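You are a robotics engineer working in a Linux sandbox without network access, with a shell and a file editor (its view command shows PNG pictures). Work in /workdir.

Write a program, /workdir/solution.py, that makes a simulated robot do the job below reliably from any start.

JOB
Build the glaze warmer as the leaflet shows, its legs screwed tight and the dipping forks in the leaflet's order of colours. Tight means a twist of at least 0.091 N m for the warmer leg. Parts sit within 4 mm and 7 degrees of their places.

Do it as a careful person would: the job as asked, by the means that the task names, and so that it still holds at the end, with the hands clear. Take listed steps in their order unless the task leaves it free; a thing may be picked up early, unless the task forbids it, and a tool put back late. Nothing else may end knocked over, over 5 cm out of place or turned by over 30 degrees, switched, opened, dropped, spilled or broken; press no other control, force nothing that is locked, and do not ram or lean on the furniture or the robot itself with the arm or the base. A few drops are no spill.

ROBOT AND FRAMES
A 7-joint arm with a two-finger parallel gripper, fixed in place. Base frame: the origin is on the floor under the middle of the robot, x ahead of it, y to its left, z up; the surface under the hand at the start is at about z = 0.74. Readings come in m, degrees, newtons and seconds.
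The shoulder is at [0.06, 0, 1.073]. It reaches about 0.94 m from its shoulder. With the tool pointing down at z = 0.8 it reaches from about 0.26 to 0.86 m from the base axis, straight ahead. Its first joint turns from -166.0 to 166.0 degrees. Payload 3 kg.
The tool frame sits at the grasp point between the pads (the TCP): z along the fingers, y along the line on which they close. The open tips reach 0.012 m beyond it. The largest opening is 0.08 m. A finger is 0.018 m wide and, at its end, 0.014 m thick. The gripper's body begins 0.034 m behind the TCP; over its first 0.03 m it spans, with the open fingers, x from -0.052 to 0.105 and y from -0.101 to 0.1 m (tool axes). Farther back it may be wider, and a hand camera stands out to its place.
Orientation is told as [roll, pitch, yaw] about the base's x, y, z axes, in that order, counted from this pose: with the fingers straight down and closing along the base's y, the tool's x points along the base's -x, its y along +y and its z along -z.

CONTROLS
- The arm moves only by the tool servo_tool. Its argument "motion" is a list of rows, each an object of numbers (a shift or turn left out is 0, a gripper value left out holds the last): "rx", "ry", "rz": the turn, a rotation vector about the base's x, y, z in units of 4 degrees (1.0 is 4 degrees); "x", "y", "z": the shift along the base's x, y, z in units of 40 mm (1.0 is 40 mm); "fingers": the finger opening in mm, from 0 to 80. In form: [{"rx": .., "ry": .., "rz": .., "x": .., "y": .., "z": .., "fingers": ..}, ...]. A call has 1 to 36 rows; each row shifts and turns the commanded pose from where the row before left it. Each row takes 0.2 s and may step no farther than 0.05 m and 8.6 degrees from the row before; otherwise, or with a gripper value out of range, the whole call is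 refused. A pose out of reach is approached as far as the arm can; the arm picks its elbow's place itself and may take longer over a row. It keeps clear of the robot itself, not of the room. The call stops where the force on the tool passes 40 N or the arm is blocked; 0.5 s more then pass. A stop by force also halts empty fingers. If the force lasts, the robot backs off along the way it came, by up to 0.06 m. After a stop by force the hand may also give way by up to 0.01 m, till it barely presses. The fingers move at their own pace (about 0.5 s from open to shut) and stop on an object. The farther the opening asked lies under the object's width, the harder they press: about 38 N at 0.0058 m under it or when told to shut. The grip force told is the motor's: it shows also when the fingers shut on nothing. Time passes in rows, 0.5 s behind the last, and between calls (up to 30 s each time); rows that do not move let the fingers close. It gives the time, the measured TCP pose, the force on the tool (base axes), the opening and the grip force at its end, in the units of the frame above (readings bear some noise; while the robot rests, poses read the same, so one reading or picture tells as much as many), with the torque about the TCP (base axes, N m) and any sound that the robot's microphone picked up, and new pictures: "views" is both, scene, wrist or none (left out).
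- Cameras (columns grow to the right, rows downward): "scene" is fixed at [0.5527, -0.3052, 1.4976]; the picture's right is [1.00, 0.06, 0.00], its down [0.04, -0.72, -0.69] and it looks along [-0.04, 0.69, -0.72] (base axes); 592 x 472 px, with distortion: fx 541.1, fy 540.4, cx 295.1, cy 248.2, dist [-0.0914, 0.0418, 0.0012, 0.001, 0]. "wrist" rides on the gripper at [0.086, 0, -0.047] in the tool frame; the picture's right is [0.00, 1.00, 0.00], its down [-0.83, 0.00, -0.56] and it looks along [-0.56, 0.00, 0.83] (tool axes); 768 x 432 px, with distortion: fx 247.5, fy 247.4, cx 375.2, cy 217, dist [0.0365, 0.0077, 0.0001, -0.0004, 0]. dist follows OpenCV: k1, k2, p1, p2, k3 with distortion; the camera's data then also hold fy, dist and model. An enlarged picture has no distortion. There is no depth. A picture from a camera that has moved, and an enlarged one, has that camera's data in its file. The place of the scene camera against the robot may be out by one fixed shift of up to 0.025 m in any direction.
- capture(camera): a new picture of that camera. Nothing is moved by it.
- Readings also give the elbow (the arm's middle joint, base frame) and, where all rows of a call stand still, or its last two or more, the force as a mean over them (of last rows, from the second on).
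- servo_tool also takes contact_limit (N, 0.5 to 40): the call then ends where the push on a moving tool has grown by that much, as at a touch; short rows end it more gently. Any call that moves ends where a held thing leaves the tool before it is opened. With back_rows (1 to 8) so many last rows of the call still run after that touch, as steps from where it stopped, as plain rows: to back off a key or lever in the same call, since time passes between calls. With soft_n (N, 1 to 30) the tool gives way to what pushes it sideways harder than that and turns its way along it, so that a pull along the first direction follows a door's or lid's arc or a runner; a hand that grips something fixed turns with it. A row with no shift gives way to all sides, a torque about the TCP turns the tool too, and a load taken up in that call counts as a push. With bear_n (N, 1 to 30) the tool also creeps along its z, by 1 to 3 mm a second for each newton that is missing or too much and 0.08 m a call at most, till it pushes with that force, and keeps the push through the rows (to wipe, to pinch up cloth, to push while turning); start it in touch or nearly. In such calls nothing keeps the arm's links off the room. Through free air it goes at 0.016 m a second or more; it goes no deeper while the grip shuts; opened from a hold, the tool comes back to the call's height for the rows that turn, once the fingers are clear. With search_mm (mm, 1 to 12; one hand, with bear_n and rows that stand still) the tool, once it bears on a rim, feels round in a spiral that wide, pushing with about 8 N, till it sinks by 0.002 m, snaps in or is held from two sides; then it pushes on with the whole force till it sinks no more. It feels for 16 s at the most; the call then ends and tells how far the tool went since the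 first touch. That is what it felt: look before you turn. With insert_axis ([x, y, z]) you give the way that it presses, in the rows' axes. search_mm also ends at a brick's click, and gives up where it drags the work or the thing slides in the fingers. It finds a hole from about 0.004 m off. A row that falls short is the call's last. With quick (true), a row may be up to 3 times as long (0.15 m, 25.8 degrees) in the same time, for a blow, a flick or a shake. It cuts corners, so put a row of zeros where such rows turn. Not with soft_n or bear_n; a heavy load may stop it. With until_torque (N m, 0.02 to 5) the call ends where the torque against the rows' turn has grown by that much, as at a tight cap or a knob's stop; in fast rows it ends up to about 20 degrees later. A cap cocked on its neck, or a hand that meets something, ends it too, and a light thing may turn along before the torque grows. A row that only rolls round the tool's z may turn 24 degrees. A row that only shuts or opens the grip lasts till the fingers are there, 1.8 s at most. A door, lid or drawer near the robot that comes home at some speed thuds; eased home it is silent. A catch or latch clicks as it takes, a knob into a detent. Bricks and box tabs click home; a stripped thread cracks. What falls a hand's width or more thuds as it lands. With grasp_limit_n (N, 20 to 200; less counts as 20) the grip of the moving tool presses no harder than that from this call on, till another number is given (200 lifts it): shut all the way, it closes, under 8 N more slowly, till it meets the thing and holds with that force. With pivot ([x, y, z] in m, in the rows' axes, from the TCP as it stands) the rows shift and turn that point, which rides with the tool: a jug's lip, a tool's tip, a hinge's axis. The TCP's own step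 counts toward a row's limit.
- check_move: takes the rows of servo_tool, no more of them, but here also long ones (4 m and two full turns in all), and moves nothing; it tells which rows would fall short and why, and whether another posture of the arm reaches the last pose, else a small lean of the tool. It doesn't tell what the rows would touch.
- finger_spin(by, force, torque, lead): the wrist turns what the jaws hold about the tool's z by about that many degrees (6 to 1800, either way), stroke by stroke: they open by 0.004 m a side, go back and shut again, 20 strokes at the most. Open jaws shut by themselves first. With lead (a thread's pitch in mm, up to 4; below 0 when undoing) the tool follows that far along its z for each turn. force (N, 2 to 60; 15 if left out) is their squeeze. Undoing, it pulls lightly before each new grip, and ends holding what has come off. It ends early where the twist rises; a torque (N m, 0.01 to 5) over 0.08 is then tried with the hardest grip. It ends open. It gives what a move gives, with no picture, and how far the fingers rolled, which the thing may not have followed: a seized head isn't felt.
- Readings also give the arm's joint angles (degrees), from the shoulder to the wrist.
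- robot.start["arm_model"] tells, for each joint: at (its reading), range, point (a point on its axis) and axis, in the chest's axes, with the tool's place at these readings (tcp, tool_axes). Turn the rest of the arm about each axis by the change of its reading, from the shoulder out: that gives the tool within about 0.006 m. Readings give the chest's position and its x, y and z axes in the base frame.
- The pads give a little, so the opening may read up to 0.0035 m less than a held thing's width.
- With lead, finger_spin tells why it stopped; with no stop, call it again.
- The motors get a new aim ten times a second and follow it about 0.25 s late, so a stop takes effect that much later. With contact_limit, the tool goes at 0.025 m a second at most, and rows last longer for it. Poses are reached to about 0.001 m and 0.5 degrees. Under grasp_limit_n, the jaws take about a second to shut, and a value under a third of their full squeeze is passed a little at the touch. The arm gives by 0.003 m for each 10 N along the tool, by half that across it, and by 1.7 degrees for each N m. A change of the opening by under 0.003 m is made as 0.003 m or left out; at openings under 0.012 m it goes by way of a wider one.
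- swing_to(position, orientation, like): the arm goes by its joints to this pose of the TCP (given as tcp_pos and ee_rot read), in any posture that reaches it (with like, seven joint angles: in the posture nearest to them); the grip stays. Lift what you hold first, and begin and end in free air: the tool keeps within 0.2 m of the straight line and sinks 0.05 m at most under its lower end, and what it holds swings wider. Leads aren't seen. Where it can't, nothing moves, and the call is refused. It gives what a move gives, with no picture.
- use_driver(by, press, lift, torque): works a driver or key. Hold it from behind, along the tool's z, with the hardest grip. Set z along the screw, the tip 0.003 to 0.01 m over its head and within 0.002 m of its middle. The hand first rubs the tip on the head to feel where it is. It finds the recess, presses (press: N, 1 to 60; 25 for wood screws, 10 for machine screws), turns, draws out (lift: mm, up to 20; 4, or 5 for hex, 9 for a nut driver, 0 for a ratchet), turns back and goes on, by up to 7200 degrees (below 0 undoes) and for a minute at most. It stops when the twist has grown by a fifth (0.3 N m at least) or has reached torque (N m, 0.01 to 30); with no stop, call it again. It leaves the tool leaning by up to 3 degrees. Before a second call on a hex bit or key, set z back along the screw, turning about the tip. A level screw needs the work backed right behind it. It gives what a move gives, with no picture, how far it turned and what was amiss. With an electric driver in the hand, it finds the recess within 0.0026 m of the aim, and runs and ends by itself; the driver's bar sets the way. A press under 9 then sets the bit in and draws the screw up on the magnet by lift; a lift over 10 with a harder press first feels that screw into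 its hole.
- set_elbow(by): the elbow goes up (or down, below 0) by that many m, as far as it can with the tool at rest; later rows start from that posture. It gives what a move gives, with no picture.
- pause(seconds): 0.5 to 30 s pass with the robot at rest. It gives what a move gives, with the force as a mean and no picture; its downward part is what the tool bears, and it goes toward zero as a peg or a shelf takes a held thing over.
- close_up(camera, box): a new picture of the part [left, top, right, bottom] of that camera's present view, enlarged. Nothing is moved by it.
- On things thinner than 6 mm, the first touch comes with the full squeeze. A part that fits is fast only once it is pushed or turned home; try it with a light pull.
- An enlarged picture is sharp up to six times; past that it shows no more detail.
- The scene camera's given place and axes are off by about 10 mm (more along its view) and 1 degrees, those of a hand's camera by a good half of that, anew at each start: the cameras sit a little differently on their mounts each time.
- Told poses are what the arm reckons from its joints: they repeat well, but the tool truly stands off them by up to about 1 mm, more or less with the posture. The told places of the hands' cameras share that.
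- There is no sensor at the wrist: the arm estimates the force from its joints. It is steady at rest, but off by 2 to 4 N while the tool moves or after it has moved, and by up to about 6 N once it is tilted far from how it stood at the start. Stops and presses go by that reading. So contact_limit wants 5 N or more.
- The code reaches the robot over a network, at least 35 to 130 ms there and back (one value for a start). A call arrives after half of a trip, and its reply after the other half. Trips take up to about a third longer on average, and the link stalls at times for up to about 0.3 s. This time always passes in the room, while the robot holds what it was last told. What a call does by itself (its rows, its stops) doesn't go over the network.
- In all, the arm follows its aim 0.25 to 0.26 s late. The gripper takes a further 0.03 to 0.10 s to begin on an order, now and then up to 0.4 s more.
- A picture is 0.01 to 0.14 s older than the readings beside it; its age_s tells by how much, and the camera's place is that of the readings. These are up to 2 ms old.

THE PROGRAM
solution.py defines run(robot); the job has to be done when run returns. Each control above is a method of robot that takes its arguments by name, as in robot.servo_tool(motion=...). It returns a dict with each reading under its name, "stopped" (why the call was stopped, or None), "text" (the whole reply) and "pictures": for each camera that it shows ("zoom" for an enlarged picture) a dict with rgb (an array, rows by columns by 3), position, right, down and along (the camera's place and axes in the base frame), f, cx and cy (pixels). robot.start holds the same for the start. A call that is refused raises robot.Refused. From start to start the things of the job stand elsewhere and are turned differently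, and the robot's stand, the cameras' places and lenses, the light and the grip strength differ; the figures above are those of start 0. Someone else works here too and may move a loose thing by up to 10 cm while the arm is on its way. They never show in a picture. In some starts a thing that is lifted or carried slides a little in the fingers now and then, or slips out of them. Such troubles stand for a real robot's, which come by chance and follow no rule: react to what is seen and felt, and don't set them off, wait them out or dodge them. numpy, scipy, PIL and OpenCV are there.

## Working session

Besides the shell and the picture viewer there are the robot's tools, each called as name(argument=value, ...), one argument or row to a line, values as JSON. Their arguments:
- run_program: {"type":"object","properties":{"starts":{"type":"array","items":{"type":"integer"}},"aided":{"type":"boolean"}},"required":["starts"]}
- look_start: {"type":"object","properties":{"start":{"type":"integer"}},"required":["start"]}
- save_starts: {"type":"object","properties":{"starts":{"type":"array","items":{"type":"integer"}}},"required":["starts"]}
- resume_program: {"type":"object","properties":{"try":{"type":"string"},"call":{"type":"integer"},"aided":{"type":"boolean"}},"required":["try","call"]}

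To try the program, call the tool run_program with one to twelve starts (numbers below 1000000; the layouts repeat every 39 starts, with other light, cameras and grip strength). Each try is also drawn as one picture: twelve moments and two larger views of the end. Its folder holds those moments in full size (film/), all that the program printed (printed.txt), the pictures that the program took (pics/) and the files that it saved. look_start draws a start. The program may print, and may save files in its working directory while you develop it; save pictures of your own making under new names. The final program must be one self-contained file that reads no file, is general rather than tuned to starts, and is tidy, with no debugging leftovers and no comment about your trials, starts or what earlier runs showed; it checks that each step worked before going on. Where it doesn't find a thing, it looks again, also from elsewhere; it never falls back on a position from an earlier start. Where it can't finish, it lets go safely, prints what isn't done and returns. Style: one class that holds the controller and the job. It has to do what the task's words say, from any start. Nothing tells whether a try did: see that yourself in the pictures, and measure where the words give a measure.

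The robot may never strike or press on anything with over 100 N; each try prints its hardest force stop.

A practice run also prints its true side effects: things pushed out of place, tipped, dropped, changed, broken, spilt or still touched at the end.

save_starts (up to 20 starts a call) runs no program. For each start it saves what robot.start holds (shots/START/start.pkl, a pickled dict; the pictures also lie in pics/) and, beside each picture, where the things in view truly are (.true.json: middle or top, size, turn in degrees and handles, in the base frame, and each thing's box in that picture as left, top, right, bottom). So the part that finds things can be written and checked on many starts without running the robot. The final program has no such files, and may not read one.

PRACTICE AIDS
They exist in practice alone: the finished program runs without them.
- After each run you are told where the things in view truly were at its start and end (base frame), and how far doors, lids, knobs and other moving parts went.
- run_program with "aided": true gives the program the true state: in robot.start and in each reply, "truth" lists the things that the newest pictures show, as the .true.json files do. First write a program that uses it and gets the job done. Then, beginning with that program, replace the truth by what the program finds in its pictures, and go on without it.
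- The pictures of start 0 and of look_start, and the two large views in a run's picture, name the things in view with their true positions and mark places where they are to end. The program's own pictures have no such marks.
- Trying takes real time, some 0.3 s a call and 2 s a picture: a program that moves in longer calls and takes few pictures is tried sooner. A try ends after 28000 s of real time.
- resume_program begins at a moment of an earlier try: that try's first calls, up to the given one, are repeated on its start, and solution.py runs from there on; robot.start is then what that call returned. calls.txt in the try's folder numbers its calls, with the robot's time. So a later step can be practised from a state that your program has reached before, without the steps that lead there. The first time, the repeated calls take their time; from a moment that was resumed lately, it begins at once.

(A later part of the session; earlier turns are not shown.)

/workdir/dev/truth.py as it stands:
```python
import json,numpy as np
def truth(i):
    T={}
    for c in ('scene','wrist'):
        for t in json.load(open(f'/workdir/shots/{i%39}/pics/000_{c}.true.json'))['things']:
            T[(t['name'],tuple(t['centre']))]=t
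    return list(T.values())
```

View /workdir/start0/pics/000_scene.png

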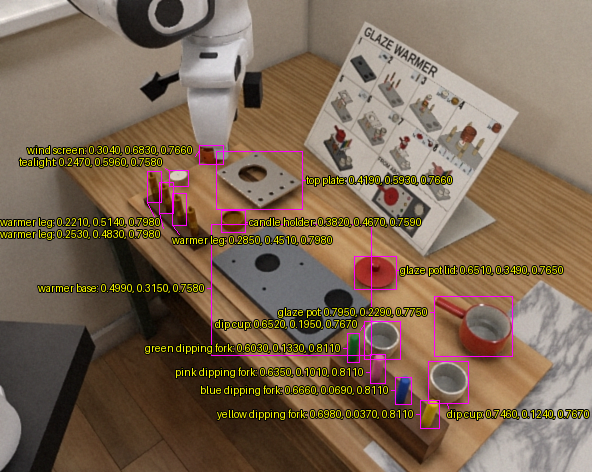

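```bash
cd /workdir; ls runs/008_start1/pics; cat solution.py; cat dev/sheet.py; python3 - <<'E'
import sys; sys.path.insert(0,'dev')
from truth import truth
for t in truth(0): print(t)
E
```

```text
000_scene.json
000_scene.png
000_wrist.json
000_wrist.png
002_zoom.json
002_zoom.png
004_zoom.json
004_zoom.png
007_zoom.json
007_zoom.png
010_zoom.json
010_zoom.png
012_zoom.json
012_zoom.png
015_zoom.json
015_zoom.png
017_zoom.json
017_zoom.png
019_wrist.json
019_wrist.png
020_zoom.json
020_zoom.png
import numpy as np, cv2, time
from scipy.spatial.transform import Rotation as Rot
R0=np.diag([-1.,1,-1])
def tool_R(yaw,pitch=0,roll=0):
    return Rot.from_euler('xyz',[roll,pitch,yaw],degrees=True).as_matrix()@R0
class Arm:
    def __init__(s,robot):
        s.robot=robot; s.take(robot.start); s.sync()
    def sync(s):
        s.cp=s.p.copy(); e=s.e.copy()
        az=np.degrees(np.arctan2(s.p[1],s.p[0]-.06)); g=az-s.r['joint angles'][6]; e[2]=g+((e[2]-g+180)%360-180); s.ce=e
    def take(s,r):
        s.r=r
        if 'tcp_pos' in r:
            s.p=np.array(r['tcp_pos']); s.e=np.array(r['ee_rot']); s.R=tool_R(s.e[2],s.e[1],s.e[0])
        return r
    def move(s,p,yaw=None,pitch=0,roll=0,fingers=None,step=0.04,**kw):
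        s.sync(); p=np.array(p,float); e0=s.ce.copy(); e1=e0 if yaw is None else np.array([roll,pitch,yaw],float)
        n=int(max(1,np.ceil(np.linalg.norm(p-s.cp)/step),np.ceil(np.abs(e1-e0).sum()/8)))
        rows=[];Rp=tool_R(e0[2],e0[1],e0[0])
        for i in range(1,n+1):
            e=e0+(e1-e0)*i/n; R=tool_R(e[2],e[1],e[0]); rv=Rot.from_matrix(R@Rp.T).as_rotvec(degrees=True)/4; Rp=R
            d=(p-s.cp)/n/0.04
            row=dict(x=d[0],y=d[1],z=d[2],rx=rv[0],ry=rv[1],rz=rv[2])
            if fingers is not None: row['fingers']=fingers
            rows.append({k:float(v) for k,v in row.items()})
        for i in range(0,n,36):
            r=s.take(s.robot.servo_tool(motion=rows[i:i+36],**kw))
        s.cp=p; s.ce=e1
        if r['stopped']: s.sync()
        print('move',np.round(p,4),e1,'->',np.round((s.p-p)*1000,1),s.e,r['stopped'],r['force'],r['gripper_width'])
        return r
    def grip(s,w,**kw):
        r=s.take(s.robot.servo_tool(motion=[dict(fingers=w)],**kw)); print('grip',w,r['gripper_width'],r['finger_force'],r['force'],r['stopped']); return r
    def look(s,target,dist,yaw,pitch=0):
        R=tool_R(yaw,pitch); cam=np.array(target)-dist*(R@[-.56,0,.828])
        return s.move(cam-R@[.086,0,-.047],yaw,pitch)
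    def zoom(s,k,cy=217):
        w,h=768/k,432/k
        return s.robot.close_up(camera='wrist',box=[int(375-w/2),int(cy-h/2),int(375+w/2),int(cy+h/2)])
def run(robot):
    a=Arm(robot)
    T=robot.start['truth']
    b=[t for t in T if t['name']=='warmer base'][0]; c=np.array([*b['centre'][:2],.766])
    az=np.degrees(np.arctan2(c[1],c[0]-.06)); out=b['yaw']+90
    out=az+(out-az+90)%180-90
    ey=np.array([np.cos(np.radians(out)),np.sin(np.radians(out)),0]); ex=np.array([ey[1],-ey[0],0])
    a.look(c,.28,out,30); a.zoom(2.3)
    a.look(c,.26,out,-5); a.zoom(2.2)
    a.look(c,.30,out-80,10); a.zoom(1.8)
    a.look(c,.30,out+100,10); a.zoom(1.8)
    for dx in (-.28,0,.28):
        a.move(c+dx*ex+0.0*ey+[0,0,.26],out); robot.close_up(camera='wrist',box=[115,5,635,297])
    a.move(c+[0,0,.24],out,-25); robot.capture(camera='wrist'); robot.close_up(camera='wrist',box=[215,110,535,290])
    if robot.start['tcp_pos'][0]==0.414:
        for t in T:
            if t['name'] in('candle holder','tealight','wind screen','glaze pot','glaze pot lid','green dipping fork') or t['centre'] in ([0.652, 0.195, 0.767],[0.285, 0.451, 0.798]):
                for yaw,pitch in((45,10),(0,-15)):
                    a.look(t['centre'],.25,yaw,pitch); a.zoom(5 if 'pot'!=t['name'][-3:] else 3)
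import cv2,glob,sys,numpy as np
def sheet(fs,out,n=3,w=660):
    ims=[]
    for f in fs:
        im=cv2.imread(f) if isinstance(f,str) else f
        h=int(w*9/16); s=min(w/im.shape[1],h/im.shape[0]); im=cv2.resize(im,None,fx=s,fy=s,interpolation=cv2.INTER_AREA if s<1 else cv2.INTER_CUBIC)
        c=np.zeros((h,w,3),np.uint8); c[:min(h,im.shape[0]),:min(w,im.shape[1])]=im[:h,:w]
        if isinstance(f,str): cv2.putText(c,f.split('/')[-1][:-4],(3,14),0,.5,(0,255,255),1)
        ims.append(c)
    while len(ims)%n: ims.append(ims[0]*0)
    cv2.imwrite(out,np.vstack([np.hstack(ims[j:j+n]) for j in range(0,len(ims),n)]))
if __name__=='__main__':
    sheet(sys.argv[3:],'/workdir/dev/t.png',int(sys.argv[1]),int(sys.argv[2]))
{'name': 'warmer base', 'centre': [0.499, 0.315, 0.758], 'size': [0.26, 0.14, 0.016], 'yaw': -45.0, 'tilt': 0, 'foot_top_z': [0.75, 0.766], 'box': [269, 71, 459, 254]}
{'name': 'candle holder', 'centre': [0.382, 0.467, 0.759], 'size': [0.045, 0.045, 0.018], 'yaw': -45.0, 'tilt': 0, 'foot_top_z': [0.75, 0.768], 'box': [456, 72, 500, 116]}
{'name': 'tealight', 'centre': [0.247, 0.596, 0.758], 'size': [0.038, 0.038, 0.016], 'yaw': 162.0, 'tilt': 0, 'foot_top_z': [0.75, 0.766]}
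{'name': 'wind screen', 'centre': [0.304, 0.683, 0.766], 'size': [0.054, 0.054, 0.032], 'yaw': 21.0, 'tilt': 0, 'foot_top_z': [0.75, 0.782], 'box': [682, -32, 815, 31]}
{'name': 'top plate', 'centre': [0.419, 0.593, 0.766], 'size': [0.15, 0.112, 0.005], 'yaw': -45.0, 'tilt': 0, 'foot_top_z': [0.764, 0.769], 'box': [494, 26, 669, 191]}
{'name': 'glaze pot', 'centre': [0.795, 0.229, 0.775], 'size': [0.126, 0.075, 0.05], 'yaw': -35.0, 'tilt': 0, 'foot_top_z': [0.75, 0.8], 'box': [298, 297, 340, 338]}
{'name': 'glaze pot lid', 'centre': [0.651, 0.349, 0.765], 'size': [0.074, 0.074, 0.031], 'yaw': 73.0, 'tilt': 0, 'foot_top_z': [0.75, 0.781], 'box': [360, 239, 400, 269]}
{'name': 'dip cup', 'centre': [0.652, 0.195, 0.767], 'size': [0.054, 0.054, 0.034], 'yaw': -74.0, 'tilt': 0, 'foot_top_z': [0.75, 0.784], 'box': [279, 244, 312, 277]}
{'name': 'dip cup', 'centre': [0.746, 0.124, 0.767], 'size': [0.054, 0.054, 0.034], 'yaw': -45.0, 'tilt': 0, 'foot_top_z': [0.75, 0.784], 'box': [257, 279, 284, 290]}
{'name': 'blue dipping fork', 'centre': [0.666, 0.069, 0.811], 'size': [0.014, 0.014, 0.108], 'yaw': -45.0, 'tilt': 0, 'foot_top_z': [0.757, 0.865], 'box': [193, 282, 216, 315]}
{'name': 'green dipping fork', 'centre': [0.603, 0.133, 0.811], 'size': [0.014, 0.014, 0.108], 'yaw': -45.0, 'tilt': 0, 'foot_top_z': [0.757, 0.865], 'box': [221, 253, 248, 286]}
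{'name': 'yellow dipping fork', 'centre': [0.698, 0.037, 0.811], 'size': [0.014, 0.014, 0.108], 'yaw': -45.0, 'tilt': 0, 'foot_top_z': [0.757, 0.865], 'box': [181, 294, 204, 327]}
{'name': 'pink dipping fork', 'centre': [0.635, 0.101, 0.811], 'size': [0.014, 0.014, 0.108], 'yaw': -45.0, 'tilt': 0, 'foot_top_z': [0.757, 0.865], 'box': [206, 268, 229, 301]}
{'name': 'warmer leg', 'centre': [0.221, 0.514, 0.798], 'size': [0.016, 0.016, 0.077], 'yaw': -45.0, 'tilt': 0, 'foot_top_z': [0.76, 0.837]}
{'name': 'warmer leg', 'centre': [0.253, 0.483, 0.798], 'size': [0.016, 0.016, 0.077], 'yaw': -45.0, 'tilt': 0, 'foot_top_z': [0.76, 0.837]}
{'name': 'warmer leg', 'centre': [0.285, 0.451, 0.798], 'size': [0.016, 0.016, 0.077], 'yaw': -45.0, 'tilt': 0, 'foot_top_z': [0.76, 0.837]}
```

```bash
cd /workdir; python3 dev/sheet.py 3 600 runs/008_start{1,3,9,24}/pics/019_wrist.png runs/008_start{1,9}/pics/020_zoom.png runs/008_start1/pics/{012,015,017}_zoom.png; ls pics runs/005_start0/pics runs/006_start0/pics runs/004_start0/pics | head -80
```

```text
pics:

runs/004_start0/pics:
000_scene.json
000_scene.png
000_wrist.json
000_wrist.png
001_zoom.json
001_zoom.png
002_zoom.json
002_zoom.png
003_zoom.json
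003_zoom.png
004_zoom.json
004_zoom.png
005_zoom.json
005_zoom.png
006_zoom.json
006_zoom.png
007_zoom.json
007_zoom.png

runs/005_start0/pics:
000_scene.json
000_scene.png
000_wrist.json
000_wrist.png
003_wrist.json
003_wrist.png
004_zoom.json
004_zoom.png
007_zoom.json
007_zoom.png
009_zoom.json
009_zoom.png
012_zoom.json
012_zoom.png
014_zoom.json
014_zoom.png
017_zoom.json
017_zoom.png
019_zoom.json
019_zoom.png
022_zoom.json
022_zoom.png
024_zoom.json
024_zoom.png
027_zoom.json
027_zoom.png
029_zoom.json
029_zoom.png
031_zoom.json
031_zoom.png
034_scene.json
034_scene.png
034_wrist.json
034_wrist.png

runs/006_start0/pics:
000_scene.json
000_scene.png
000_wrist.json
000_wrist.png
008_zoom.json
008_zoom.png
011_zoom.json
011_zoom.png
040_wrist.json
040_wrist.png
041_zoom.json
041_zoom.png
042_wrist.json
042_wrist.png
043_zoom.json
043_zoom.png
044_wrist.json
044_wrist.png
045_zoom.json
045_zoom.png
046_wrist.json[ WARN:0@0.049] global loadsave.cpp:275 findDecoder imread_('runs/008_start9/pics/019_wrist.png'): can't open/read file: check file path/integrity
Traceback (most recent call last):
  File "/workdir/dev/sheet.py", line 13, in <module>
    sheet(sys.argv[3:],'/workdir/dev/t.png',int(sys.argv[1]),int(sys.argv[2]))
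    ~~~~~^^^^^^^^^^^^^^^^^^^^^^^^^^^^^^^^^^^^^^^^^^^^^^^^^^^^^^^^^^^^^^^^^^^^^
  File "/workdir/dev/sheet.py", line 6, in sheet
    h=int(w*9/16); s=min(w/im.shape[1],h/im.shape[0]); im=cv2.resize(im,None,fx=s,fy=s,interpolation=cv2.INTER_AREA if s<1 else cv2.INTER_CUBIC)
                           ^^^^^^^^
AttributeError: 'NoneType' object has no attribute 'shape'
```

View /workdir/dev/t.png

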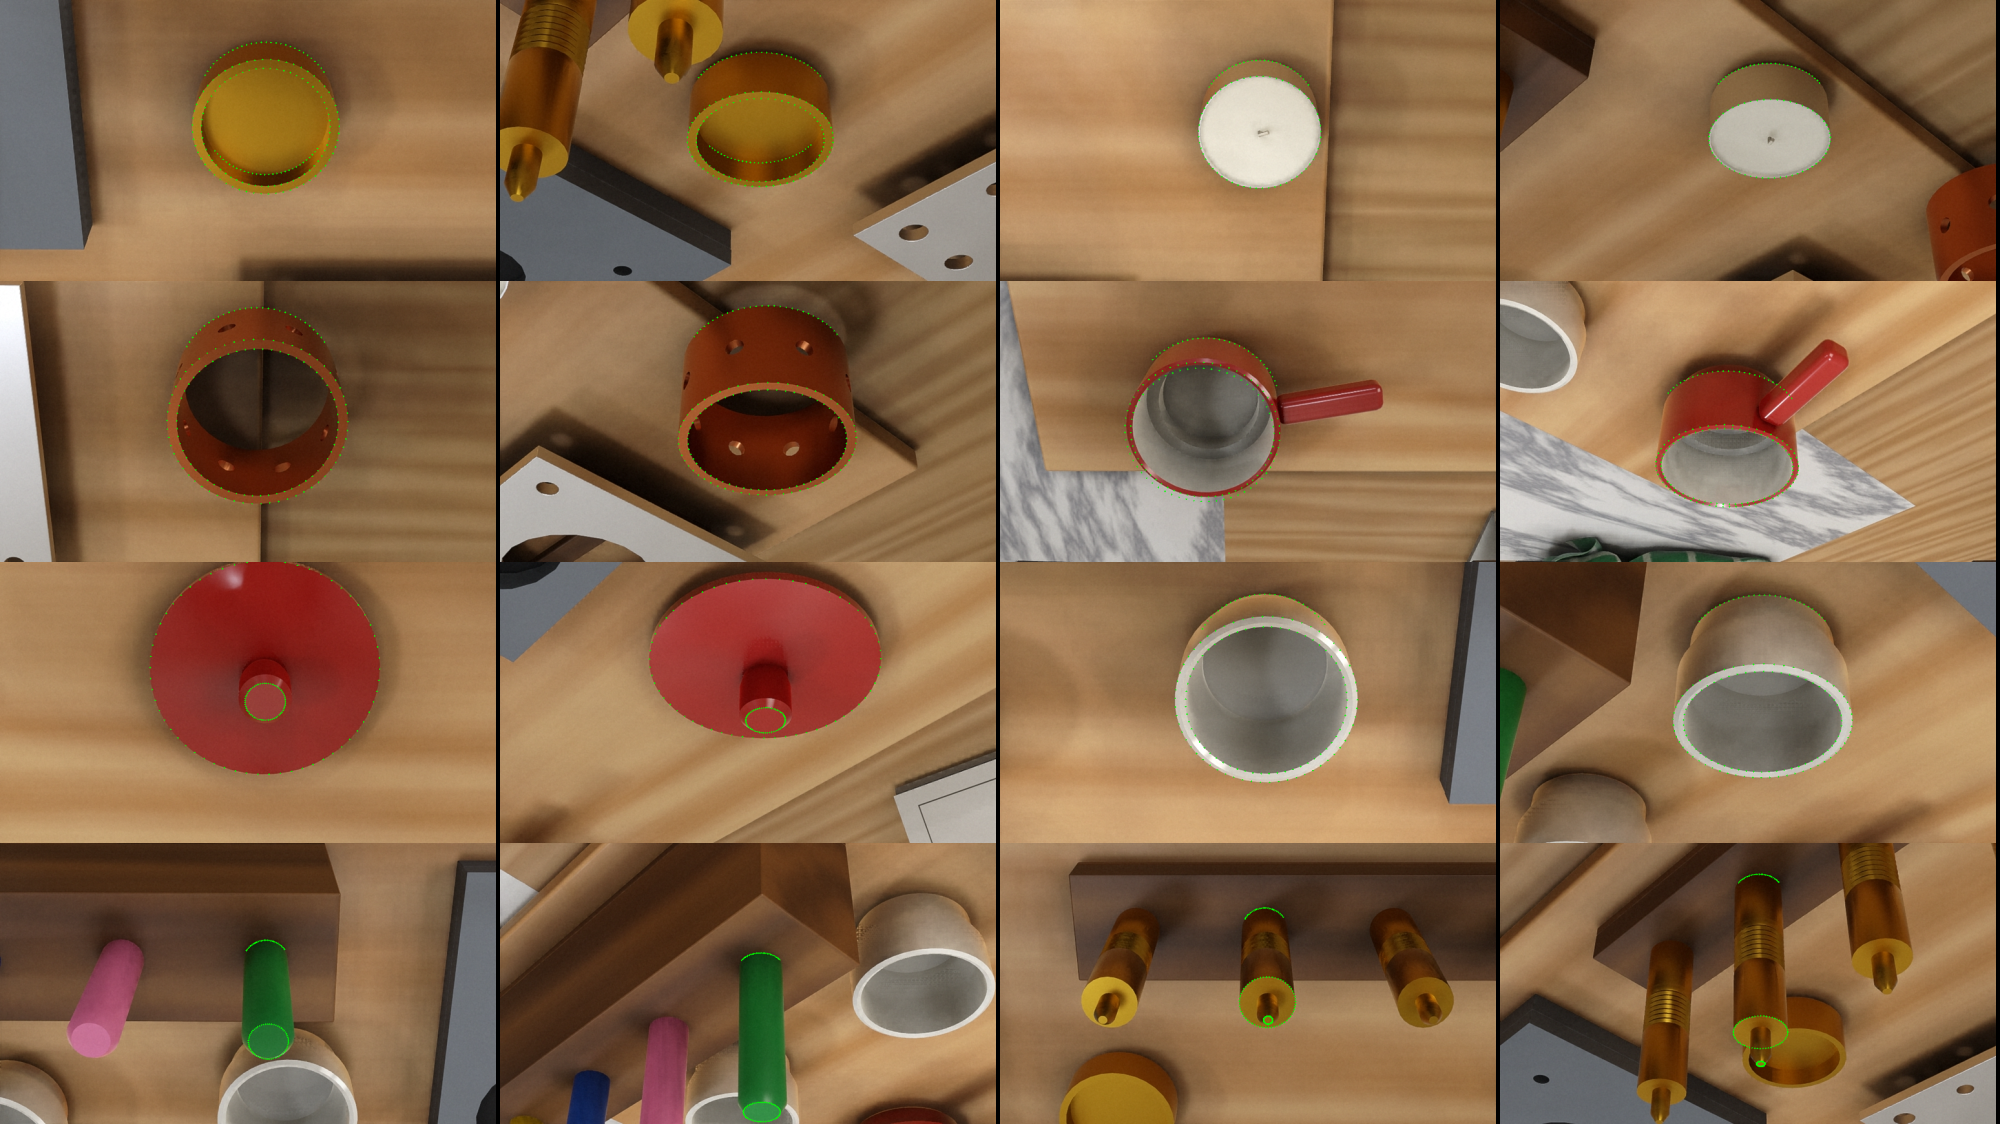

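```bash
cd /workdir; fs=""; for s in 1 3 9 24; do fs="$fs $(ls runs/008_start$s/pics/*wrist.png | tail -1) $(ls runs/008_start$s/pics/*zoom.png | sed -n 8p)"; done; python3 dev/sheet.py 2 700 $fs; ls runs/004_start0/pics/*.png
```

```text
runs/004_start0/pics/000_scene.png
runs/004_start0/pics/000_wrist.png
runs/004_start0/pics/001_zoom.png
runs/004_start0/pics/002_zoom.png
runs/004_start0/pics/003_zoom.png
runs/004_start0/pics/004_zoom.png
runs/004_start0/pics/005_zoom.png
runs/004_start0/pics/006_zoom.png
runs/004_start0/pics/007_zoom.png
```

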